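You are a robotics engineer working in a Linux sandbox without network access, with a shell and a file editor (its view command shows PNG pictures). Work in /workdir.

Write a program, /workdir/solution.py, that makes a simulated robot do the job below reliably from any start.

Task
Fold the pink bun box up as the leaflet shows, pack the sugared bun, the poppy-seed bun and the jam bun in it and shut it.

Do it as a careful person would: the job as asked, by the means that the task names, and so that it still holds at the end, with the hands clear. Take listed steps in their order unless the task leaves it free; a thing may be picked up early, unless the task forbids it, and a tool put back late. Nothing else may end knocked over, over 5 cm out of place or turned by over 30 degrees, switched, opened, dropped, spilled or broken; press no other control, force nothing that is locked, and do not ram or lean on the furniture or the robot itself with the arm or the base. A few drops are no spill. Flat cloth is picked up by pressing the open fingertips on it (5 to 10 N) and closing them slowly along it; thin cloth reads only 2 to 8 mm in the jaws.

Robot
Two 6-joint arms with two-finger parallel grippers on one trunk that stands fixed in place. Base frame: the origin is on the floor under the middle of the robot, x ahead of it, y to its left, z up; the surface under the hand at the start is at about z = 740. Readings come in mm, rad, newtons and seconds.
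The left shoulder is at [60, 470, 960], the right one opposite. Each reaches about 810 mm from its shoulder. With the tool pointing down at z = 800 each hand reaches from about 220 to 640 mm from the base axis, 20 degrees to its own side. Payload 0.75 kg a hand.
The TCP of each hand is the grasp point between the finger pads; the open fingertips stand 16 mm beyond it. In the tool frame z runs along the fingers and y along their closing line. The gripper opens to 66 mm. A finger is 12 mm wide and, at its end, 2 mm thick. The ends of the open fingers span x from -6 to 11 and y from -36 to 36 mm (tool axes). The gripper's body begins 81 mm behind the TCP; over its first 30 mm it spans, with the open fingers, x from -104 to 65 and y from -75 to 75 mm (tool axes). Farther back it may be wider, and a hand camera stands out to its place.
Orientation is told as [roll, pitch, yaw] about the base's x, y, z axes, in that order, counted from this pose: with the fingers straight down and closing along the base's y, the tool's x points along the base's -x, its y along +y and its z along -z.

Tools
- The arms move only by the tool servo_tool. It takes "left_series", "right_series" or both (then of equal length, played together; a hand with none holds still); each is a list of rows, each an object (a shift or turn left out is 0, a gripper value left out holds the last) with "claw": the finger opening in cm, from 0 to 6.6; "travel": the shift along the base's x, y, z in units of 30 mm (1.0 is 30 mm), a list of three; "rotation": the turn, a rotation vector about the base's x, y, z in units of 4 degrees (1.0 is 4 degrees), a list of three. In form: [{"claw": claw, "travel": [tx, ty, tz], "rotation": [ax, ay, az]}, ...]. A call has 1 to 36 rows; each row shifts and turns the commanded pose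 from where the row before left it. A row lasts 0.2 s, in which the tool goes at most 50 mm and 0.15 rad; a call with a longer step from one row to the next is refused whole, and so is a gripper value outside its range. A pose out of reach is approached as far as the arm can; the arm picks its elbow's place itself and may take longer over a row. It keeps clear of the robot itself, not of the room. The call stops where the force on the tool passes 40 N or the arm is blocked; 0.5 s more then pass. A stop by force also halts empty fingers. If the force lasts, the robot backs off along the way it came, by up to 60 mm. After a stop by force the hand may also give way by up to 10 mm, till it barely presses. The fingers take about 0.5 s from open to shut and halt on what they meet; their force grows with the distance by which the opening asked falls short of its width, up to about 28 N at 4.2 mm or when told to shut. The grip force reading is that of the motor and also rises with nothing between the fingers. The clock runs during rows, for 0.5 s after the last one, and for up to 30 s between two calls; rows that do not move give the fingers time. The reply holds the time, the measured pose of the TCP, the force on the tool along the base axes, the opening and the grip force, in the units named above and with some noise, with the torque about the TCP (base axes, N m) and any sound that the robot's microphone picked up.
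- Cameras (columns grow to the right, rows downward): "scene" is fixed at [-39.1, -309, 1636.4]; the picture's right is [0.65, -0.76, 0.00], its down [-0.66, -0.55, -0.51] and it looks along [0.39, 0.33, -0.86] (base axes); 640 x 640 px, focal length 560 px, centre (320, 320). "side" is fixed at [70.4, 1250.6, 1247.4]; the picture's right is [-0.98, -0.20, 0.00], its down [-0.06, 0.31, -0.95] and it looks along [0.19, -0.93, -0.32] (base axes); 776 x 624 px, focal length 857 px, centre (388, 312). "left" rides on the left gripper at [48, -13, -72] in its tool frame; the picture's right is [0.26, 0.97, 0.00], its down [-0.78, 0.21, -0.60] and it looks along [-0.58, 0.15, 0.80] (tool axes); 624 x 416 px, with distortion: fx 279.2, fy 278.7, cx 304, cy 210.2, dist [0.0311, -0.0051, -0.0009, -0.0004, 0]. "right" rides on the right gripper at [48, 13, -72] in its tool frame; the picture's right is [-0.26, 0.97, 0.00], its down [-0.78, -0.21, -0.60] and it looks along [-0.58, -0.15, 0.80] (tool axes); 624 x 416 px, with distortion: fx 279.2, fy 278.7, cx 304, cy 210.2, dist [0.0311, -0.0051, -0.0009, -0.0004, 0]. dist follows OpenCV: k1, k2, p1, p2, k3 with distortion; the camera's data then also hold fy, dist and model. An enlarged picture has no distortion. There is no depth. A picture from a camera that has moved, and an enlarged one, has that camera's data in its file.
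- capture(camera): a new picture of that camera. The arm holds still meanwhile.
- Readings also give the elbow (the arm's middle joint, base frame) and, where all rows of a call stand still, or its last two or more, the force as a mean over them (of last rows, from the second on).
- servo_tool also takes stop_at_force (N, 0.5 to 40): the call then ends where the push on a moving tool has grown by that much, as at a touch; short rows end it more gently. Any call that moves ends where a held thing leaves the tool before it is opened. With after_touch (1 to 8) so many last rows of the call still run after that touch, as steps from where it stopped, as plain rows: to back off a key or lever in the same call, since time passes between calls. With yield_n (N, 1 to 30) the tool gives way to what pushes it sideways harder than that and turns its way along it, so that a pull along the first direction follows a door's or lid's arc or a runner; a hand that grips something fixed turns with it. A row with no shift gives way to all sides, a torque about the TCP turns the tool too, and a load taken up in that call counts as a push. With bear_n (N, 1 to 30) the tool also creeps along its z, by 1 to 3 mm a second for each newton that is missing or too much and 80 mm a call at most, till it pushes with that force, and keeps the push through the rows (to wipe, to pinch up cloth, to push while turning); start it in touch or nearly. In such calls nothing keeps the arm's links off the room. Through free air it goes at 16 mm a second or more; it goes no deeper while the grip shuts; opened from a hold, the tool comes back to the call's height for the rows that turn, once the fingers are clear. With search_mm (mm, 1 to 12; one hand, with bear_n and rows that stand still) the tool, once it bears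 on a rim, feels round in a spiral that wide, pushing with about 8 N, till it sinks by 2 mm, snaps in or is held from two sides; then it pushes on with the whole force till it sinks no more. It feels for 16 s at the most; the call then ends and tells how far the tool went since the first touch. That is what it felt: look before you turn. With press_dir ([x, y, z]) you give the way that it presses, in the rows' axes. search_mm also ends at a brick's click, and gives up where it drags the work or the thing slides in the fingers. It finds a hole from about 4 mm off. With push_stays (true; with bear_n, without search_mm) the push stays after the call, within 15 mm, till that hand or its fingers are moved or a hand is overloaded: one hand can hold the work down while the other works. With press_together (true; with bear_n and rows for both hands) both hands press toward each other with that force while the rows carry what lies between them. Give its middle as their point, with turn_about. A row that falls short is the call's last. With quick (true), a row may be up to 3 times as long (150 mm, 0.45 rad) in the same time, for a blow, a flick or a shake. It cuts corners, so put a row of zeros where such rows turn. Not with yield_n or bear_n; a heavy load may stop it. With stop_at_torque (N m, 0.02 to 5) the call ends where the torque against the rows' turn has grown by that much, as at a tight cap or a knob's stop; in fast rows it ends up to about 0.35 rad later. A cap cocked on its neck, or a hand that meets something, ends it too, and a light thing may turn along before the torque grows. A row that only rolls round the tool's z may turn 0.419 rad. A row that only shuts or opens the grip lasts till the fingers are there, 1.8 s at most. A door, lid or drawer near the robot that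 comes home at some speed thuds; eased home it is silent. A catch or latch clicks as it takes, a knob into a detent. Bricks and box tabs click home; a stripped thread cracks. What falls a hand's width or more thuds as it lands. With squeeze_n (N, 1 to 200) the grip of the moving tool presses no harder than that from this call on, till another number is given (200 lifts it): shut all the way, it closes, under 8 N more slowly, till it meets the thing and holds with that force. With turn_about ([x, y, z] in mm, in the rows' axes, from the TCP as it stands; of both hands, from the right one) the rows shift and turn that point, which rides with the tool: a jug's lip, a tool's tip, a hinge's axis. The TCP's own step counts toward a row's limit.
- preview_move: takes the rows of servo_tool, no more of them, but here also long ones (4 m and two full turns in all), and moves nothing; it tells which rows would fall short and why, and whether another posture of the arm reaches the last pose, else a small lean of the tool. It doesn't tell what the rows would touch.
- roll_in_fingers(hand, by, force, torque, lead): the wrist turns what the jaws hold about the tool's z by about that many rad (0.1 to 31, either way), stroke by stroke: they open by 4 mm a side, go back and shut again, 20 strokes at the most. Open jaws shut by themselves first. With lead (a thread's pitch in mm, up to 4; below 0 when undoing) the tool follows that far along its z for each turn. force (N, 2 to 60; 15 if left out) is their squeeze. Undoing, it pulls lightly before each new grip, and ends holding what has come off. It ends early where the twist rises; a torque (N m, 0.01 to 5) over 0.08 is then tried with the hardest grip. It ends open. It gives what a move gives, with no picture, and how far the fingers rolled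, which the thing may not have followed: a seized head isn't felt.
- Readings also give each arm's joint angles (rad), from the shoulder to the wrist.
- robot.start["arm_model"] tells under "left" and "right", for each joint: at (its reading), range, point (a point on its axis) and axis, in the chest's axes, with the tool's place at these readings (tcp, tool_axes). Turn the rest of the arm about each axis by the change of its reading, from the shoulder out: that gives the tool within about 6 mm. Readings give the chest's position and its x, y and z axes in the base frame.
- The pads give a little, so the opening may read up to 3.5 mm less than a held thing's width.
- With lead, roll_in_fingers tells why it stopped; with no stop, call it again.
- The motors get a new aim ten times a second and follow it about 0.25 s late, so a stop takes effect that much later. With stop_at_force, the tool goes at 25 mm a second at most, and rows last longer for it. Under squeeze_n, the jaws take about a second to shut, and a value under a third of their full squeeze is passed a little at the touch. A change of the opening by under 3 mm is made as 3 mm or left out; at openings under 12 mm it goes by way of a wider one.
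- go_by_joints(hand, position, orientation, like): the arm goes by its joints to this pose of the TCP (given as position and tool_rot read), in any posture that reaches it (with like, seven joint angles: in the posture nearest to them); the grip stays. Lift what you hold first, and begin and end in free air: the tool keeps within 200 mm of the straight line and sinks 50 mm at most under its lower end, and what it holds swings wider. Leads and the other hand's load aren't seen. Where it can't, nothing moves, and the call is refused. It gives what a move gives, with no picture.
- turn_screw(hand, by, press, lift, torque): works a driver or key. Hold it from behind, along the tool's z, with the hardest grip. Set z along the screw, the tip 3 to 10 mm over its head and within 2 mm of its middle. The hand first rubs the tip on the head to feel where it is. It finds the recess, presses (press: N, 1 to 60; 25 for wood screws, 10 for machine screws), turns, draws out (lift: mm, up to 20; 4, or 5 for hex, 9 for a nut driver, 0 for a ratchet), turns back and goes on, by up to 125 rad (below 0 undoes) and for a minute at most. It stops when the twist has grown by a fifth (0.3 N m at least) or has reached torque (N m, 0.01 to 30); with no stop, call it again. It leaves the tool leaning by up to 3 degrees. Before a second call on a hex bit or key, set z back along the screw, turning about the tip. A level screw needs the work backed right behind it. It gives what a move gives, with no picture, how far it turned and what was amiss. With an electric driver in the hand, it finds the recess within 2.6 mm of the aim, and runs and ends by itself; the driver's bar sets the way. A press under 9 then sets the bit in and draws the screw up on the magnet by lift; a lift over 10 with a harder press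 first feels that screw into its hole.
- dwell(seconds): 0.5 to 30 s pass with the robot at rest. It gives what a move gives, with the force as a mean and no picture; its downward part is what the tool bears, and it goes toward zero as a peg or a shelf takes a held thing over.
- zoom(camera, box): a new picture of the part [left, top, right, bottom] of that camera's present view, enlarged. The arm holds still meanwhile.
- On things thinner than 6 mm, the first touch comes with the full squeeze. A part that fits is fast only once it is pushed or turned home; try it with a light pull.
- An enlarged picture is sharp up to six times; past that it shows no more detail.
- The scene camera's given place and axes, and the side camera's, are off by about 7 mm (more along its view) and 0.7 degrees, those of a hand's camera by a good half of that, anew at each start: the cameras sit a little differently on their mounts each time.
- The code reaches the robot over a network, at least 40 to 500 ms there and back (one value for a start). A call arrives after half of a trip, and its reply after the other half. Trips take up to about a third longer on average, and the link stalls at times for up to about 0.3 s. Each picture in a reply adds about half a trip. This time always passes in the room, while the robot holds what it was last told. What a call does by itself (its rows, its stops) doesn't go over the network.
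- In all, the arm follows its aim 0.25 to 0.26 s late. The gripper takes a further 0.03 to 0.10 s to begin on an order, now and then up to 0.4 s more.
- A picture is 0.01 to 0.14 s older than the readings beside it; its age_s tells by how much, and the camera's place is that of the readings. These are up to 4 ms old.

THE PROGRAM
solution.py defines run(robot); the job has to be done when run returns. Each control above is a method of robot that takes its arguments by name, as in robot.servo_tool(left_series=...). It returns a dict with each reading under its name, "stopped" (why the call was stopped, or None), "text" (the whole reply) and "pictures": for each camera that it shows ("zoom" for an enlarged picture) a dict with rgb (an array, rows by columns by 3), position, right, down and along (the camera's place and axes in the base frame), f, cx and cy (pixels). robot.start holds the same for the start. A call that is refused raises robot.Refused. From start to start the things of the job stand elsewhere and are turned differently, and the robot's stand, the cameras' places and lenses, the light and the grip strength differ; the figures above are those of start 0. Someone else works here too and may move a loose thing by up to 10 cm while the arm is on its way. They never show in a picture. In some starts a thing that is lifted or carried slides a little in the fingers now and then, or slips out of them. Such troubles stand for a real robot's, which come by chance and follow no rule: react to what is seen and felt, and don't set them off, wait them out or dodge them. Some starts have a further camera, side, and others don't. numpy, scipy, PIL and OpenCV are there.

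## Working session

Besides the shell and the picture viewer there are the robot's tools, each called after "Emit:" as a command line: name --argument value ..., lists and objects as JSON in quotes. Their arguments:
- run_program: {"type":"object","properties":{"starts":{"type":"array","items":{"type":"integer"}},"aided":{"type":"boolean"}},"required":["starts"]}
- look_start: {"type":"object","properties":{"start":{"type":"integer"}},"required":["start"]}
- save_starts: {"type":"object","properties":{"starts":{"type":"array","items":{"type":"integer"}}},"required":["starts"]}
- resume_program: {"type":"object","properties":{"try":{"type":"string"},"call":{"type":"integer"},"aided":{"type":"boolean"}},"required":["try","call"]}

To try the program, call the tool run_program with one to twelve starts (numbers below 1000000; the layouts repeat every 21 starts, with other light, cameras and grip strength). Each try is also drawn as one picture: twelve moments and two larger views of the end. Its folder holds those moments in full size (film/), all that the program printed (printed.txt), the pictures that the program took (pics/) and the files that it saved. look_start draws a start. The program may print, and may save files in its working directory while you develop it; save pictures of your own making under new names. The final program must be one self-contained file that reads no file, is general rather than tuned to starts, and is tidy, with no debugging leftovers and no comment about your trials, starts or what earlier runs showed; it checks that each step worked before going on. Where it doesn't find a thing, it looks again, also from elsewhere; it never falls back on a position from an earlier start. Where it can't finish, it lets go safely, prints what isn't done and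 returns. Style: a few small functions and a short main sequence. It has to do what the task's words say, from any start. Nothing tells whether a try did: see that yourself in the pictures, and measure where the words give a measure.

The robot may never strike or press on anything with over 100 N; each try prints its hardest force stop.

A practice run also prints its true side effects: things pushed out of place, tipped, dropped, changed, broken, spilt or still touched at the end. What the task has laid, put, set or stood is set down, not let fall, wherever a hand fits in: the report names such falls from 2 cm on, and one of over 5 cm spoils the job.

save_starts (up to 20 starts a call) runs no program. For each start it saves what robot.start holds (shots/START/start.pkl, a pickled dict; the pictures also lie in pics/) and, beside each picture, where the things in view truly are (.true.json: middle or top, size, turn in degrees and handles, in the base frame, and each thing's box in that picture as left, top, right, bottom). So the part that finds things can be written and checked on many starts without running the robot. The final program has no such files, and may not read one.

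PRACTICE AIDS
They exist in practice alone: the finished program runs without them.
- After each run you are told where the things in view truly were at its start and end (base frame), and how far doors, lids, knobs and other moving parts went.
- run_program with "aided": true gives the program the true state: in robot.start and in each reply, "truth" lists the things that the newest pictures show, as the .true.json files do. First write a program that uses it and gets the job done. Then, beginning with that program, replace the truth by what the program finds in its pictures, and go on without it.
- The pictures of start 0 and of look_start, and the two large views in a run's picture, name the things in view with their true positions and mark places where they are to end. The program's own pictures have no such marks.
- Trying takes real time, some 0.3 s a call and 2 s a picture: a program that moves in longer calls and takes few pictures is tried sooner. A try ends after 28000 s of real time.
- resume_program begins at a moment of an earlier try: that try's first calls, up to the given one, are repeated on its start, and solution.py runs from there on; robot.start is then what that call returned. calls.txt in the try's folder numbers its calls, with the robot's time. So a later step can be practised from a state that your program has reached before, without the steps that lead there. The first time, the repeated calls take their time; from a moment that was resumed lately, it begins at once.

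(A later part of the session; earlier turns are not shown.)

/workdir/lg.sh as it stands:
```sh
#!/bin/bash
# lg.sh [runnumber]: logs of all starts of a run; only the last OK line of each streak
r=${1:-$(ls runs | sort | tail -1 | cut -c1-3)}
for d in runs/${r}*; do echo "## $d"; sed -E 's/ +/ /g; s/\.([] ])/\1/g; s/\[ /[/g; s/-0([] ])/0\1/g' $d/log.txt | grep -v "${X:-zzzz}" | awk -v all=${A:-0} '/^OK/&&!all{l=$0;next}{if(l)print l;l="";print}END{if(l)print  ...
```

Emit:
run_program --starts '[154,156,159,162,163,150,164,160,151,148]' --aided true

```text
start 154: the program ran to its end; ended at 145 s after 100 calls; force stops 0; side effects: none; picture: runs/094_start154/film.png
truly, at the start (base frame, mm): pink bun box middle [310.0, 30.0, 741.0], turned -107.0 degrees; sugared bun middle [401.0, -179.0, 763.0], turned 73.0 degrees; pink bun box inside top [314.0, 29.0, 742.0], turned -107.0 degrees; poppy-seed bun middle [482.0, -203.0, 763.0], turned 143.0 degrees; jam bun middle [563.0, -228.0, 763.0], turned -147.0 degrees; pink bun box front wall middle [229.0, 55.0, 741.0], turned to 0.0 degrees (shut 90.0, open 0.0); pink bun box right back ear middle [351.0, -116.0, 741.0], turned to -0.0 degrees (shut 90.0, open 0.0); bun platter middle [482.0, -203.0, 746.0], turned -107.0 degrees; pink bun box right lid wing middle [435.0, -136.0, 741.0], turned to -0.1 degrees (shut 90.0, open 0.0); pink bun box back wall middle [391.0, 5.0, 741.0], turned to 0.0 degrees (shut 90.0, open 0.0); pink bun box left front ear middle [268.0, 176.0, 741.0], turned to 0.0 degrees (shut 90.0, open 0.0); pink bun box right inner wall middle [249.0, -164.0, 741.0], turned to -0.0 degrees (shut 90.0, open 0.0); pink bun box left outer wall middle [351.0, 161.0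, 741.0], turned to -0.0 degrees (shut 90.0, open 0.0); pink bun box right wall top middle [259.0, -133.0, 741.0], turned to -0.0 degrees (shut 90.0, open 0.0); pink bun box right outer wall middle [269.0, -101.0, 741.0], turned to 0.0 degrees (shut 90.0, open 0.0); pink bun box right front ear middle [193.0, -67.0, 741.0], turned to 0.0 degrees (shut 90.0, open 0.0)
truly, at the end (base frame, mm): pink bun box middle [310.0, 30.0, 741.0], turned -107.0 degrees; sugared bun middle [401.0, -179.0, 763.0], turned 73.0 degrees; pink bun box inside top [314.0, 29.0, 742.0], turned -107.0 degrees; poppy-seed bun middle [482.0, -203.0, 763.0], turned 143.0 degrees; jam bun middle [563.0, -228.0, 763.0], turned -147.0 degrees; checked towel middle [319.0, 572.0, 760.0], its own corners [[288.0, 641.0, 741.0], [412.0, 592.0, 741.0], [434.0, 497.0, 741.0], [216.0, 552.0, 742.0]], 22% lying open
truly, parts that move: pink bun box front wall turns from 90 (shut) to 0 (open) degrees: 0 at the start, 0 to 0 on the way, 0 at the end; pink bun box right back ear turns from 90 (shut) to 0 (open) degrees: -0 at the start, -0 to -0 on the way, -0 at the end; pink bun box right lid wing turns from 90 (shut) to 0 (open) degrees: -0.1 at the start, -0.1 to -0.1 on the way, -0.1 at the end; pink bun box back wall turns from 90 (shut) to 0 (open) degrees: 0 at the start, 0 to 0 on the way, 0 at the end; pink bun box left front ear turns from 90 (shut) to 0 (open) degrees: 0 at the start, 0 to 0 on the way, 0 at the end; pink bun box right inner wall turns from 90 (shut) to 0 (open) degrees: -0 at the start, -0 to -0 on the way, -0 at the end; pink bun box left outer wall turns from 90 (shut) to 0 (open) degrees: -0 at the start, -0 to -0 on the way, -0 at the end; pink bun box right wall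 top turns from 90 (shut) to 0 (open) degrees: -0 at the start, -0 to -0 on the way, -0 at the end

start 156: the program ran to its end; ended at 183 s after 100 calls; force stops 0; side effects: none; picture: runs/094_start156/film.png
truly, at the start (base frame, mm): pink bun box middle [327.0, 121.0, 741.0], turned -122.0 degrees; sugared bun middle [575.0, -245.0, 762.0], turned -92.0 degrees; pink bun box inside top [331.0, 119.0, 742.0], turned -122.0 degrees; poppy-seed bun middle [490.0, -243.0, 762.0], turned -22.0 degrees; jam bun middle [405.0, -240.0, 762.0], turned 48.0 degrees; pink bun box back wall middle [399.0, 77.0, 741.0], turned to -0.0 degrees (shut 90.0, open 0.0); pink bun box front wall middle [256.0, 166.0, 741.0], turned to 0.0 degrees (shut 90.0, open 0.0); pink bun box right back ear middle [330.0, -30.0, 741.0], turned to 0.0 degrees (shut 90.0, open 0.0); pink bun box right outer wall middle [254.0, 5.0, 741.0], turned to -0.0 degrees (shut 90.0, open 0.0); pink bun box lid middle [469.0, 32.0, 741.0], turned to -0.0 degrees (shut 90.0, open 0.0); pink bun box left back ear middle [465.0, 185.0, 741.0], turned to 0.0 degrees (shut 90.0, open 0.0); bun platter middle [490.0, -243.0, 745.0], turned 88.0 degrees; pink bun box right wall top middle [237.0, -23.0, 741.0], turned to 0.0 degrees (shut 90.0, open 0.0); pink bun box right front ear middle [190.0, 58.0, 741.0], turned to -0.0 degrees (shut 90.0, open 0.0); pink bun box left outer wall middle [400.0, 238.0, 741.0], turned to -0.0 degrees (shut 90.0, open 0.0); pink bun box right lid wing middle [406.0, -71.0, 741.0], turned to 0.0 degrees (shut 90.0, open 0.0)
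truly, at the end (base frame, mm): pink bun box middle [327.0, 121.0, 741.0], turned -122.0 degrees; sugared bun middle [575.0, -245.0, 762.0], turned -92.0 degrees; pink bun box inside top [331.0, 119.0, 742.0], turned -122.0 degrees; poppy-seed bun middle [490.0, -243.0, 762.0], turned -22.0 degrees; jam bun middle [405.0, -240.0, 762.0], turned 48.0 degrees; checked towel middle [319.0, 522.0, 760.0], its own corners [[289.0, 591.0, 741.0], [413.0, 541.0, 741.0], [435.0, 447.0, 741.0], [216.0, 502.0, 742.0]], 22% lying open
truly, parts that move: pink bun box back wall turns from 90 (shut) to 0 (open) degrees: -0 at the start, -0 to -0 on the way, -0 at the end; pink bun box front wall turns from 90 (shut) to 0 (open) degrees: 0 at the start, 0 to 0 on the way, 0 at the end; pink bun box right back ear turns from 90 (shut) to 0 (open) degrees: 0 at the start, 0 to 0 on the way, 0 at the end; pink bun box right outer wall turns from 90 (shut) to 0 (open) degrees: -0 at the start, -0 to -0 on the way, -0 at the end; pink bun box lid turns from 90 (shut) to 0 (open) degrees: -0 at the start, -0 to -0 on the way, -0 at the end; pink bun box left back ear turns from 90 (shut) to 0 (open) degrees: 0 at the start, 0 to 0 on the way, 0 at the end; pink bun box right wall top turns from 90 (shut) to 0 (open) degrees: 0 at the start, 0 to 0 on the way, 0 at the end; pink bun box right front ear turns from 90 (shut) to 0 (open) degrees: -0 at the start, -0 to -0 on the way, -0 at the end

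start 159: the program ran to its end; ended at 244 s after 157 calls; force stops 0; side effects: none; picture: runs/094_start159/film.png
truly, at the start (base frame, mm): pink bun box middle [281.0, 60.0, 741.0], turned -56.0 degrees; sugared bun middle [431.0, -313.0, 762.0], turned 52.0 degrees; pink bun box inside top [284.0, 62.0, 742.0], turned -56.0 degrees; poppy-seed bun middle [498.0, -365.0, 762.0], turned 122.0 degrees; jam bun middle [565.0, -417.0, 762.0], turned -168.0 degrees; pink bun box right back ear middle [421.0, 1.0, 741.0], turned to 0.0 degrees (shut 90.0, open 0.0); pink bun box back wall middle [351.0, 107.0, 741.0], turned to -0.0 degrees (shut 90.0, open 0.0); pink bun box right outer wall middle [358.0, -53.0, 741.0], turned to -0.0 degrees (shut 90.0, open 0.0); pink bun box right wall top middle [376.0, -81.0, 741.0], turned to 0.0 degrees (shut 90.0, open 0.0); pink bun box right lid wing middle [489.0, 54.0, 741.0], turned to 0.0 degrees (shut 90.0, open 0.0); pink bun box right front ear middle [283.0, -91.0, 741.0], turned to -0.0 degrees (shut 90.0, open 0.0); pink bun box lid middle [420.0, 154.0, 741.0], turned to -0.0 degrees (shut 90.0, open 0.0); pink bun box front wall middle [211.0, 13.0, 741.0], turned to 0.0 degrees (shut 90.0, open 0.0); pink bun box right inner wall middle [394.0, -108.0, 741.0], turned to 0.0 degrees (shut 90.0, open 0.0); pink bun box left back ear middle [279.0, 212.0, 741.0], turned to 0.0 degrees (shut 90.0, open 0.0); pink bun box left outer wall middle [204.0, 174.0, 741.0], turned to -0.0 degrees (shut 90.0, open 0.0)
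truly, at the end (base frame, mm): pink bun box middle [281.0, 60.0, 741.0], turned -56.0 degrees; sugared bun middle [431.0, -313.0, 762.0], turned 52.0 degrees; pink bun box inside top [284.0, 62.0, 742.0], turned -56.0 degrees; poppy-seed bun middle [498.0, -365.0, 762.0], turned 122.0 degrees; jam bun middle [565.0, -417.0, 762.0], turned -168.0 degrees
truly, parts that move: pink bun box right back ear turns from 90 (shut) to 0 (open) degrees: 0 at the start, 0 to 0 on the way, 0 at the end; pink bun box back wall turns from 90 (shut) to 0 (open) degrees: -0 at the start, -0 to -0 on the way, -0 at the end; pink bun box right outer wall turns from 90 (shut) to 0 (open) degrees: -0 at the start, -0 to -0 on the way, -0 at the end; pink bun box right wall top turns from 90 (shut) to 0 (open) degrees: 0 at the start, 0 to 0 on the way, 0 at the end; pink bun box right lid wing turns from 90 (shut) to 0 (open) degrees: 0 at the start, 0 to 0 on the way, 0 at the end; pink bun box right front ear turns from 90 (shut) to 0 (open) degrees: -0 at the start, -0 to -0 on the way, -0 at the end; pink bun box lid turns from 90 (shut) to 0 (open) degrees: -0 at the start, -0 to -0 on the way, -0 at the end; pink bun box front wall turns from 90 (shut) to 0 (open) degrees: 0 at the start, 0 to 0 on the way, 0 at the end

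start 162: the program ran to its end; ended at 147 s after 100 calls; force stops 0; side effects: none; picture: runs/094_start162/film.png
truly, at the start (base frame, mm): pink bun box middle [352.0, 149.0, 741.0], turned -66.0 degrees; sugared bun middle [440.0, -178.0, 762.0], turned -62.0 degrees; pink bun box inside top [356.0, 150.0, 742.0], turned -66.0 degrees; poppy-seed bun middle [365.0, -217.0, 762.0], turned 8.0 degrees; jam bun middle [289.0, -256.0, 762.0], turned 78.0 degrees; bun platter middle [365.0, -217.0, 745.0], turned 118.0 degrees; pink bun box front wall middle [275.0, 115.0, 741.0], turned to 0.0 degrees (shut 90.0, open 0.0); pink bun box right front ear middle [327.0, -1.0, 741.0], turned to -0.0 degrees (shut 90.0, open 0.0); pink bun box left front ear middle [226.0, 232.0, 741.0], turned to -0.0 degrees (shut 90.0, open 0.0); pink bun box right inner wall middle [434.0, -38.0, 741.0], turned to 0.0 degrees (shut 90.0, open 0.0); pink bun box right outer wall middle [407.0, 23.0, 741.0], turned to -0.0 degrees (shut 90.0, open 0.0); pink bun box left outer wall middle [298.0, 274.0, 741.0], turned to -0.0 degrees (shut 90.0, open 0.0); pink bun box right wall top middle [420.0, -7.0, 741.0], turned to 0.0 degrees (shut 90.0, open 0.0); pink bun box back wall middle [430.0, 182.0, 741.0], turned to -0.0 degrees (shut 90.0, open 0.0); pink bun box left wall top middle [284.0, 305.0, 741.0], turned to 0.0 degrees (shut 90.0, open 0.0); kefir jar lid middle [420.0, -482.0, 747.0], turned 90.0 degrees
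truly, at the end (base frame, mm): pink bun box middle [352.0, 149.0, 741.0], turned -66.0 degrees; sugared bun middle [440.0, -178.0, 762.0], turned -62.0 degrees; pink bun box inside top [356.0, 150.0, 742.0], turned -66.0 degrees; poppy-seed bun middle [365.0, -217.0, 762.0], turned 8.0 degrees; jam bun middle [289.0, -256.0, 762.0], turned 78.0 degrees
truly, parts that move: pink bun box front wall turns from 90 (shut) to 0 (open) degrees: 0 at the start, 0 to 0 on the way, 0 at the end; pink bun box right front ear turns from 90 (shut) to 0 (open) degrees: -0 at the start, -0 to -0 on the way, -0 at the end; pink bun box left front ear turns from 90 (shut) to 0 (open) degrees: -0 at the start, -0 to -0 on the way, -0 at the end; pink bun box right inner wall turns from 90 (shut) to 0 (open) degrees: 0 at the start, 0 to 0 on the way, 0 at the end; pink bun box right outer wall turns from 90 (shut) to 0 (open) degrees: -0 at the start, -0 to -0 on the way, -0 at the end; pink bun box left outer wall turns from 90 (shut) to 0 (open) degrees: -0 at the start, -0 to -0 on the way, -0 at the end; pink bun box right wall top turns from 90 (shut) to 0 (open) degrees: 0 at the start, 0 to 0 on the way, 0 at the end; pink bun box back wall turns from 90 (shut) to 0 (open) degrees: -0 at the start, -0 to -0 on the way, -0 at the end

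start 163: the program ran to its end; ended at 155 s after 100 calls; force stops 0; side effects: none; picture: runs/094_start163/film.png
truly, at the start (base frame, mm): pink bun box middle [273.0, 157.0, 741.0], turned -74.0 degrees; sugared bun middle [449.0, -291.0, 762.0], turned 157.0 degrees; pink bun box inside top [277.0, 158.0, 742.0], turned -74.0 degrees; poppy-seed bun middle [483.0, -213.0, 762.0], turned -133.0 degrees; jam bun middle [517.0, -135.0, 762.0], turned -63.0 degrees; bun platter middle [483.0, -213.0, 745.0], turned -23.0 degrees; pink bun box right back ear middle [387.0, 57.0, 741.0], turned to 0.0 degrees (shut 90.0, open 0.0); pink bun box right outer wall middle [310.0, 25.0, 741.0], turned to -0.0 degrees (shut 90.0, open 0.0); pink bun box back wall middle [355.0, 179.0, 741.0], turned to -0.0 degrees (shut 90.0, open 0.0); pink bun box right wall top middle [319.0, -7.0, 741.0], turned to 0.0 degrees (shut 90.0, open 0.0); pink bun box right inner wall middle [328.0, -39.0, 741.0], turned to 0.0 degrees (shut 90.0, open 0.0); pink bun box right lid wing middle [468.0, 86.0, 741.0], turned to 0.0 degrees (shut 90.0, open 0.0); pink bun box right front ear middle [227.0, 12.0, 741.0], turned to -0.0 degrees (shut 90.0, open 0.0); pink bun box lid middle [435.0, 202.0, 741.0], turned to -0.0 degrees (shut 90.0, open 0.0); pink bun box front wall middle [192.0, 134.0, 741.0], turned to 0.0 degrees (shut 90.0, open 0.0); pink bun box left back ear middle [319.0, 301.0, 741.0], turned to 0.0 degrees (shut 90.0, open 0.0)
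truly, at the end (base frame, mm): pink bun box middle [273.0, 157.0, 741.0], turned -74.0 degrees; sugared bun middle [449.0, -291.0, 762.0], turned 157.0 degrees; pink bun box inside top [277.0, 158.0, 742.0], turned -74.0 degrees; poppy-seed bun middle [483.0, -213.0, 762.0], turned -133.0 degrees; jam bun middle [517.0, -135.0, 762.0], turned -63.0 degrees; checked towel middle [319.0, 572.0, 760.0], its own corners [[289.0, 641.0, 741.0], [413.0, 591.0, 741.0], [435.0, 497.0, 741.0], [216.0, 552.0, 742.0]], 22% lying open
truly, parts that move: pink bun box right back ear turns from 90 (shut) to 0 (open) degrees: 0 at the start, 0 to 0 on the way, 0 at the end; pink bun box right outer wall turns from 90 (shut) to 0 (open) degrees: -0 at the start, -0 to -0 on the way, -0 at the end; pink bun box back wall turns from 90 (shut) to 0 (open) degrees: -0 at the start, -0 to -0 on the way, -0 at the end; pink bun box right wall top turns from 90 (shut) to 0 (open) degrees: 0 at the start, 0 to 0 on the way, 0 at the end; pink bun box right inner wall turns from 90 (shut) to 0 (open) degrees: 0 at the start, 0 to 0 on the way, 0 at the end; pink bun box right lid wing turns from 90 (shut) to 0 (open) degrees: 0 at the start, 0 to 0 on the way, 0 at the end; pink bun box right front ear turns from 90 (shut) to 0 (open) degrees: -0 at the start, -0 to -0 on the way, -0 at the end; pink bun box lid turns from 90 (shut) to 0 (open) degrees: -0 at the start, -0 to -0 on the way, -0 at the end

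start 150: the program ran to its end; ended at 148 s after 100 calls; force stops 0; side effects: none; picture: runs/094_start150/film.png
truly, at the start (base frame, mm): pink bun box middle [382.0, 265.0, 741.0], turned -87.0 degrees; sugared bun middle [379.0, -98.0, 762.0], turned 72.0 degrees; pink bun box inside top [386.0, 265.0, 742.0], turned -87.0 degrees; poppy-seed bun middle [460.0, -124.0, 762.0], turned 142.0 degrees; jam bun middle [541.0, -149.0, 762.0], turned -148.0 degrees; pink bun box back wall middle [466.0, 269.0, 741.0], turned to -0.0 degrees (shut 90.0, open 0.0); pink bun box right back ear middle [471.0, 142.0, 741.0], turned to 0.0 degrees (shut 90.0, open 0.0); pink bun box right outer wall middle [388.0, 128.0, 741.0], turned to -0.0 degrees (shut 90.0, open 0.0); pink bun box front wall middle [298.0, 261.0, 741.0], turned to 0.0 degrees (shut 90.0, open 0.0); bun platter middle [460.0, -124.0, 745.0], turned -108.0 degrees; pink bun box lid middle [550.0, 273.0, 741.0], turned to -0.0 degrees (shut 90.0, open 0.0); pink bun box right wall top middle [390.0, 95.0, 741.0], turned to 0.0 degrees (shut 90.0, open 0.0); pink bun box right front ear middle [305.0, 134.0, 741.0], turned to -0.0 degrees (shut 90.0, open 0.0); pink bun box right lid wing middle [556.0, 152.0, 741.0], turned to 0.0 degrees (shut 90.0, open 0.0); pink bun box left back ear middle [459.0, 396.0, 741.0], turned to 0.0 degrees (shut 90.0, open 0.0); pink bun box left outer wall middle [375.0, 402.0, 741.0], turned to -0.0 degrees (shut 90.0, open 0.0)
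truly, at the end (base frame, mm): pink bun box middle [382.0, 265.0, 741.0], turned -87.0 degrees; sugared bun middle [379.0, -98.0, 762.0], turned 72.0 degrees; pink bun box inside top [386.0, 265.0, 742.0], turned -87.0 degrees; poppy-seed bun middle [460.0, -124.0, 762.0], turned 142.0 degrees; jam bun middle [541.0, -149.0, 762.0], turned -148.0 degrees
truly, parts that move: pink bun box back wall turns from 90 (shut) to 0 (open) degrees: -0 at the start, -0 to -0 on the way, -0 at the end; pink bun box right back ear turns from 90 (shut) to 0 (open) degrees: 0 at the start, 0 to 0 on the way, 0 at the end; pink bun box right outer wall turns from 90 (shut) to 0 (open) degrees: -0 at the start, -0 to -0 on the way, -0 at the end; pink bun box front wall turns from 90 (shut) to 0 (open) degrees: 0 at the start, 0 to 0 on the way, 0 at the end; pink bun box lid turns from 90 (shut) to 0 (open) degrees: -0 at the start, -0 to -0 on the way, -0 at the end; pink bun box right wall top turns from 90 (shut) to 0 (open) degrees: 0 at the start, 0 to 0 on the way, 0 at the end; pink bun box right front ear turns from 90 (shut) to 0 (open) degrees: -0 at the start, -0 to -0 on the way, -0 at the end; pink bun box right lid wing turns from 90 (shut) to 0 (open) degrees: 0 at the start, 0 to 0 on the way, 0 at the end

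start 164: the program ran to its end; ended at 182 s after 100 calls; force stops 0; side effects: none; picture: runs/094_start164/film.png
truly, at the start (base frame, mm): pink bun box middle [292.0, 184.0, 741.0], turned -72.0 degrees; sugared bun middle [419.0, -98.0, 762.0], turned 16.0 degrees; pink bun box inside top [296.0, 185.0, 742.0], turned -72.0 degrees; poppy-seed bun middle [442.0, -180.0, 762.0], turned 86.0 degrees; jam bun middle [465.0, -262.0, 762.0], turned 156.0 degrees; pink bun box back wall middle [372.0, 210.0, 741.0], turned to -0.0 degrees (shut 90.0, open 0.0); bun platter middle [442.0, -180.0, 745.0], turned -164.0 degrees; pink bun box right outer wall middle [335.0, 54.0, 741.0], turned to -0.0 degrees (shut 90.0, open 0.0); pink bun box right back ear middle [410.0, 89.0, 741.0], turned to 0.0 degrees (shut 90.0, open 0.0); pink bun box front wall middle [212.0, 157.0, 741.0], turned to 0.0 degrees (shut 90.0, open 0.0); pink bun box right inner wall middle [356.0, -9.0, 741.0], turned to 0.0 degrees (shut 90.0, open 0.0); pink bun box right wall top middle [345.0, 22.0, 741.0], turned to 0.0 degrees (shut 90.0, open 0.0); pink bun box right front ear middle [253.0, 37.0, 741.0], turned to -0.0 degrees (shut 90.0, open 0.0); pink bun box lid middle [451.0, 237.0, 741.0], turned to -0.0 degrees (shut 90.0, open 0.0); pink bun box right lid wing middle [490.0, 122.0, 741.0], turned to 0.0 degrees (shut 90.0, open 0.0); pink bun box left outer wall middle [249.0, 314.0, 741.0], turned to -0.0 degrees (shut 90.0, open 0.0)
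truly, at the end (base frame, mm): pink bun box middle [292.0, 184.0, 741.0], turned -72.0 degrees; sugared bun middle [419.0, -98.0, 762.0], turned 16.0 degrees; pink bun box inside top [296.0, 185.0, 742.0], turned -72.0 degrees; poppy-seed bun middle [442.0, -180.0, 762.0], turned 86.0 degrees; jam bun middle [465.0, -262.0, 762.0], turned 156.0 degrees; checked towel middle [319.0, 622.0, 760.0], its own corners [[289.0, 691.0, 741.0], [413.0, 641.0, 741.0], [435.0, 547.0, 741.0], [216.0, 602.0, 742.0]], 22% lying open
truly, parts that move: pink bun box back wall turns from 90 (shut) to 0 (open) degrees: -0 at the start, -0 to -0 on the way, -0 at the end; pink bun box right outer wall turns from 90 (shut) to 0 (open) degrees: -0 at the start, -0 to -0 on the way, -0 at the end; pink bun box right back ear turns from 90 (shut) to 0 (open) degrees: 0 at the start, 0 to 0 on the way, 0 at the end; pink bun box front wall turns from 90 (shut) to 0 (open) degrees: 0 at the start, 0 to 0 on the way, 0 at the end; pink bun box right inner wall turns from 90 (shut) to 0 (open) degrees: 0 at the start, 0 to 0 on the way, 0 at the end; pink bun box right wall top turns from 90 (shut) to 0 (open) degrees: 0 at the start, 0 to 0 on the way, 0 at the end; pink bun box right front ear turns from 90 (shut) to 0 (open) degrees: -0 at the start, -0 to -0 on the way, -0 at the end; pink bun box lid turns from 90 (shut) to 0 (open) degrees: -0 at the start, -0 to -0 on the way, -0 at the end

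start 160: the program ran to its end; ended at 158 s after 100 calls; force stops 0; side effects: none; picture: runs/094_start160/film.png
truly, at the start (base frame, mm): pink bun box middle [340.0, 68.0, 741.0], turned -75.0 degrees; sugared bun middle [525.0, -277.0, 762.0], turned -173.0 degrees; pink bun box inside top [344.0, 69.0, 742.0], turned -75.0 degrees; poppy-seed bun middle [515.0, -193.0, 762.0], turned -103.0 degrees; jam bun middle [504.0, -109.0, 762.0], turned -33.0 degrees; pink bun box right inner wall middle [393.0, -128.0, 741.0], turned to 0.0 degrees (shut 90.0, open 0.0); pink bun box left outer wall middle [305.0, 200.0, 741.0], turned to -0.0 degrees (shut 90.0, open 0.0); pink bun box back wall middle [422.0, 90.0, 741.0], turned to -0.0 degrees (shut 90.0, open 0.0); pink bun box right wall top middle [385.0, -96.0, 741.0], turned to 0.0 degrees (shut 90.0, open 0.0); pink bun box left back ear middle [387.0, 212.0, 741.0], turned to 0.0 degrees (shut 90.0, open 0.0); pink bun box front wall middle [259.0, 46.0, 741.0], turned to 0.0 degrees (shut 90.0, open 0.0); pink bun box left wall top middle [296.0, 232.0, 741.0], turned to 0.0 degrees (shut 90.0, open 0.0); pink bun box left front ear middle [227.0, 169.0, 741.0], turned to -0.0 degrees (shut 90.0, open 0.0); pink bun box right outer wall middle [376.0, -64.0, 741.0], turned to -0.0 degrees (shut 90.0, open 0.0); bun platter middle [515.0, -193.0, 745.0], turned 7.0 degrees; pink bun box right front ear middle [293.0, -76.0, 741.0], turned to -0.0 degrees (shut 90.0, open 0.0)
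truly, at the end (base frame, mm): pink bun box middle [340.0, 68.0, 741.0], turned -75.0 degrees; sugared bun middle [525.0, -277.0, 762.0], turned -173.0 degrees; pink bun box inside top [344.0, 69.0, 742.0], turned -75.0 degrees; poppy-seed bun middle [515.0, -193.0, 762.0], turned -103.0 degrees; jam bun middle [504.0, -109.0, 762.0], turned -33.0 degrees
truly, parts that move: pink bun box right inner wall turns from 90 (shut) to 0 (open) degrees: 0 at the start, 0 to 0 on the way, 0 at the end; pink bun box left outer wall turns from 90 (shut) to 0 (open) degrees: -0 at the start, -0 to -0 on the way, -0 at the end; pink bun box back wall turns from 90 (shut) to 0 (open) degrees: -0 at the start, -0 to -0 on the way, -0 at the end; pink bun box right wall top turns from 90 (shut) to 0 (open) degrees: 0 at the start, 0 to 0 on the way, 0 at the end; pink bun box left back ear turns from 90 (shut) to 0 (open) degrees: 0 at the start, 0 to 0 on the way, 0 at the end; pink bun box front wall turns from 90 (shut) to 0 (open) degrees: 0 at the start, 0 to 0 on the way, 0 at the end; pink bun box left wall top turns from 90 (shut) to 0 (open) degrees: 0 at the start, 0 to 0 on the way, 0 at the end; pink bun box left front ear turns from 90 (shut) to 0 (open) degrees: -0 at the start, -0 to -0 on the way, -0 at the end

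start 151: the program ran to its end; ended at 216 s after 138 calls; force stops 0; side effects: none; picture: runs/094_start151/film.png
truly, at the start (base frame, mm): pink bun box middle [337.0, 69.0, 741.0], turned -129.0 degrees; sugared bun middle [573.0, -305.0, 762.0], turned -120.0 degrees; pink bun box inside top [340.0, 67.0, 742.0], turned -129.0 degrees; poppy-seed bun middle [499.0, -263.0, 762.0], turned -50.0 degrees; jam bun middle [426.0, -220.0, 762.0], turned 20.0 degrees; pink bun box front wall middle [271.0, 122.0, 741.0], turned to -0.0 degrees (shut 90.0, open 0.0); pink bun box right front ear middle [193.0, 22.0, 741.0], turned to -0.0 degrees (shut 90.0, open 0.0); pink bun box right outer wall middle [251.0, -38.0, 741.0], turned to -0.0 degrees (shut 90.0, open 0.0); pink bun box back wall middle [403.0, 17.0, 741.0], turned to -0.0 degrees (shut 90.0, open 0.0); pink bun box right wall top middle [230.0, -64.0, 741.0], turned to 0.0 degrees (shut 90.0, open 0.0); pink bun box right back ear middle [322.0, -81.0, 741.0], turned to -0.0 degrees (shut 90.0, open 0.0); pink bun box right inner wall middle [210.0, -89.0, 741.0], turned to 0.0 degrees (shut 90.0, open 0.0); pink bun box left front ear middle [351.0, 220.0, 741.0], turned to -0.0 degrees (shut 90.0, open 0.0); bun platter middle [499.0, -263.0, 745.0], turned 60.0 degrees; pink bun box left outer wall middle [422.0, 177.0, 741.0], turned to -0.0 degrees (shut 90.0, open 0.0); pink bun box lid middle [468.0, -35.0, 741.0], turned to 0.0 degrees (shut 90.0, open 0.0)
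truly, at the end (base frame, mm): pink bun box middle [337.0, 69.0, 741.0], turned -129.0 degrees; sugared bun middle [573.0, -305.0, 762.0], turned -120.0 degrees; pink bun box inside top [340.0, 67.0, 742.0], turned -129.0 degrees; poppy-seed bun middle [499.0, -263.0, 762.0], turned -50.0 degrees; jam bun middle [426.0, -220.0, 762.0], turned 20.0 degrees; checked towel middle [319.0, 522.0, 760.0], its own corners [[289.0, 591.0, 741.0], [413.0, 541.0, 741.0], [435.0, 447.0, 741.0], [216.0, 502.0, 742.0]], 22% lying open
truly, parts that move: pink bun box front wall turns from 90 (shut) to 0 (open) degrees: -0 at the start, -0 to -0 on the way, -0 at the end; pink bun box right front ear turns from 90 (shut) to 0 (open) degrees: -0 at the start, -0 to -0 on the way, -0 at the end; pink bun box right outer wall turns from 90 (shut) to 0 (open) degrees: -0 at the start, -0 to -0 on the way, -0 at the end; pink bun box back wall turns from 90 (shut) to 0 (open) degrees: -0 at the start, -0 to -0 on the way, -0 at the end; pink bun box right wall top turns from 90 (shut) to 0 (open) degrees: 0 at the start, 0 to 0 on the way, 0 at the end; pink bun box right back ear turns from 90 (shut) to 0 (open) degrees: -0 at the start, -0 to -0 on the way, -0 at the end; pink bun box right inner wall turns from 90 (shut) to 0 (open) degrees: 0 at the start, 0 to 0 on the way, 0 at the end; pink bun box left front ear turns from 90 (shut) to 0 (open) degrees: -0 at the start, -0 to -0 on the way, -0 at the end

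start 148: the program ran to its end; ended at 217 s after 138 calls; force stops 0; side effects: none; picture: runs/094_start148/film.png
truly, at the start (base frame, mm): pink bun box middle [366.0, 112.0, 741.0], turned -69.0 degrees; sugared bun middle [385.0, -184.0, 762.0], turned 82.0 degrees; pink bun box inside top [370.0, 114.0, 742.0], turned -69.0 degrees; poppy-seed bun middle [469.0, -197.0, 762.0], turned 152.0 degrees; jam bun middle [553.0, -209.0, 762.0], turned -138.0 degrees; pink bun box front wall middle [287.0, 82.0, 741.0], turned to 0.0 degrees (shut 90.0, open 0.0); bun platter middle [469.0, -197.0, 745.0], turned -98.0 degrees; pink bun box right front ear middle [334.0, -36.0, 741.0], turned to -0.0 degrees (shut 90.0, open 0.0); pink bun box left front ear middle [243.0, 201.0, 741.0], turned to -0.0 degrees (shut 90.0, open 0.0); pink bun box right inner wall middle [439.0, -77.0, 741.0], turned to 0.0 degrees (shut 90.0, open 0.0); pink bun box right outer wall middle [415.0, -16.0, 741.0], turned to -0.0 degrees (shut 90.0, open 0.0); pink bun box right wall top middle [427.0, -47.0, 741.0], turned to 0.0 degrees (shut 90.0, open 0.0); pink bun box left outer wall middle [317.0, 240.0, 741.0], turned to -0.0 degrees (shut 90.0, open 0.0); pink bun box back wall middle [445.0, 143.0, 741.0], turned to -0.0 degrees (shut 90.0, open 0.0); pink bun box left wall top middle [305.0, 271.0, 741.0], turned to 0.0 degrees (shut 90.0, open 0.0); pink bun box right back ear middle [489.0, 24.0, 741.0], turned to 0.0 degrees (shut 90.0, open 0.0)
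truly, at the end (base frame, mm): pink bun box middle [366.0, 112.0, 741.0], turned -69.0 degrees; sugared bun middle [385.0, -184.0, 762.0], turned 82.0 degrees; pink bun box inside top [370.0, 114.0, 742.0], turned -69.0 degrees; poppy-seed bun middle [469.0, -197.0, 762.0], turned 152.0 degrees; jam bun middle [553.0, -209.0, 762.0], turned -138.0 degrees
truly, parts that move: pink bun box front wall turns from 90 (shut) to 0 (open) degrees: 0 at the start, 0 to 0 on the way, 0 at the end; pink bun box right front ear turns from 90 (shut) to 0 (open) degrees: -0 at the start, -0 to -0 on the way, -0 at the end; pink bun box left front ear turns from 90 (shut) to 0 (open) degrees: -0 at the start, -0 to -0 on the way, -0 at the end; pink bun box right inner wall turns from 90 (shut) to 0 (open) degrees: 0 at the start, 0 to 0 on the way, 0 at the end; pink bun box right outer wall turns from 90 (shut) to 0 (open) degrees: -0 at the start, -0 to -0 on the way, -0 at the end; pink bun box right wall top turns from 90 (shut) to 0 (open) degrees: 0 at the start, 0 to 0 on the way, 0 at the end; pink bun box left outer wall turns from 90 (shut) to 0 (open) degrees: -0 at the start, -0 to -0 on the way, -0 at the end; pink bun box back wall turns from 90 (shut) to 0 (open) degrees: -0 at the start, -0 to -0 on the way, -0 at the end
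```

```bash
cd /workdir; ./lg.sh 094 | head -60
```

```text
## runs/094_start148
 search<survey [364 102 24] err[-2 -10 3] 
 TEXT 36.4 right hand out of reach, approached as far as the arm can: row 5 (row 5: the arm would meet the robot's body; short by 24.0 mm and 0.017 rad)
 TROUBLE 26 move<look_around<survey an arm cannot go where it has to | [366 112 741] 21 t0 
 TROUBLE 43 survey the hand cameras do not show the fingers | [366 112 741] 21 t0 
 TROUBLE 60 survey the hand cameras do not show the fingers | [366 112 741] 21 t0 
 search<survey [368 110 22] err[2 -2 1] 
 TEXT 142.4 right hand out of reach, approached as far as the arm can: row 5 (row 5: the arm would meet the robot's body; short by 22.0 mm and 0.017 rad)
 TROUBLE 96 move<look_around<survey an arm cannot go where it has to | [366 112 741] 21 t0 
 search<survey [368 110 22] err[2 -2 1] 
 TEXT 199.8 right hand out of reach, approached as far as the arm can: row 5 (row 5: the arm would meet the robot's body; short by 24.0 mm and 0.017 rad)
 TROUBLE 130 move<look_around<survey an arm cannot go where it has to | [366 112 741] 21 t0 
FAILED 0 find the blank and the buns
## runs/094_start150
 search<survey [368 262 2] err[-14 -3 -1] 
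 TEXT 35.8 right hand out of reach, approached as far as the arm can: row 5 (row 5: the arm would meet the robot's body; short by 19.0 mm and 0.017 rad)
 TROUBLE 26 move<look_around<survey an arm cannot go where it has to | [382 265 741] 3 t0 
 TROUBLE 43 survey the hand cameras do not show the fingers | [382 265 741] 3 t0 
 TROUBLE 60 survey the hand cameras do not show the fingers | [382 265 741] 3 t0 
 TROUBLE 77 survey the hand cameras do not show the fingers | [382 265 741] 3 t0 
 TROUBLE 92 survey the hand cameras do not show the fingers | [382 265 741] 3 t0 
FAILED 0 find the blank and the buns
## runs/094_start151
 search<survey [336 70 -38] err[-1 1 1] 
 TEXT 36.7 right hand out of reach, approached as far as the arm can: row 5 (row 5: the arm would meet the robot's body; short by 12.0 mm and 0.0 rad)
 TROUBLE 26 move<look_around<survey an arm cannot go where it has to | [337 69 741] -39 t0 
 TROUBLE 43 survey the hand cameras do not show the fingers | [337 69 741] -39 t0 
 search<survey [340 74 -38] err[3 5 1] 
 TEXT 117.7 right hand out of reach, approached as far as the arm can: row 5 (row 5: the arm would meet the robot's body; short by 14.0 mm and 0.017 rad)
 TROUBLE 79 move<look_around<survey an arm cannot go where it has to | [337 69 741] -39 t0 
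 search<survey [336 82 -40] err[-1 13 -1] 
 TEXT 175.1 right hand out of reach, approached as far as the arm can: row 5 (row 5: the arm would meet the robot's body; short by 14.0 mm and 0.017 rad)
 TROUBLE 115 move<look_around<survey an arm cannot go where it has to | [337 69 741] -39 t0 
 TROUBLE 130 survey the hand cameras do not show the fingers | [337 69 741] -39 t0 
FAILED 0 find the blank and the buns
## runs/094_start154
 search<survey [316 34 -16] err[6 4 1] 
 TEXT 35.7 right hand out of reach, approached as far as the arm can: row 5 (row 5: the arm would meet the robot's body; short by 8.0 mm and 0.0 rad)
 TROUBLE 26 move<look_around<survey an arm cannot go where it has to | [310 30 741] -17 t0 
 TROUBLE 43 survey the hand cameras do not show the fingers | [310 30 741] -17 t0 
 TROUBLE 60 survey the hand cameras do not show the fingers | [310 30 741] -17 t0 
 TROUBLE 77 survey the hand cameras do not show the fingers | [310 30 741] -17 t0 
 TROUBLE 92 survey the hand cameras do not show the fingers | [310 30 741] -17 t0 
FAILED 0 find the blank and the buns
## runs/094_start156
 search<survey [324 142 -32] err[-3 21 0] 
 TEXT 44.8 right hand out of reach, approached as far as the arm can: row 5 (row 5: the arm would meet the robot's body; short by 28.0 mm and 0.017 rad)
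 TROUBLE 26 move<look_around<survey an arm cannot go where it has to | [327 121 741] -32 t0 
 TROUBLE 43 survey the hand cameras do not show the fingers | [327 121 741] -32 t0 
 TROUBLE 60 survey the hand cameras do not show the fingers | [327 121 741] -32 t0 
 TROUBLE 77 survey the hand cameras do not show the fingers | [327 121 741] -32 t0 
 TROUBLE 92 survey the hand cameras do not show the fingers | [327 121 741] -32 t0 
FAILED 0 find the blank and the buns
## runs/094_start159
 search<survey [284 58 34] err[3 -2 0] 
 TEXT 35.7 right hand out of reach, approached as far as the arm can: row 5 (row 5: the arm would meet the robot's body; short by 25.0 mm and 0.017 rad)
 TROUBLE 26 move<look_around<survey an arm cannot go where it has to | [281 60 741] 34 t0 
 TROUBLE 43 survey the hand cameras do not show the fingers | [281 60 741] 34 t0 
 search<survey [280 62 34] err[-1 2 0] 
 TEXT 115.1 right hand out of reach, approached as far as the arm can: row 5 (row 5: the arm would meet the robot's body; short by 26.0 mm and 0.017 rad)
```

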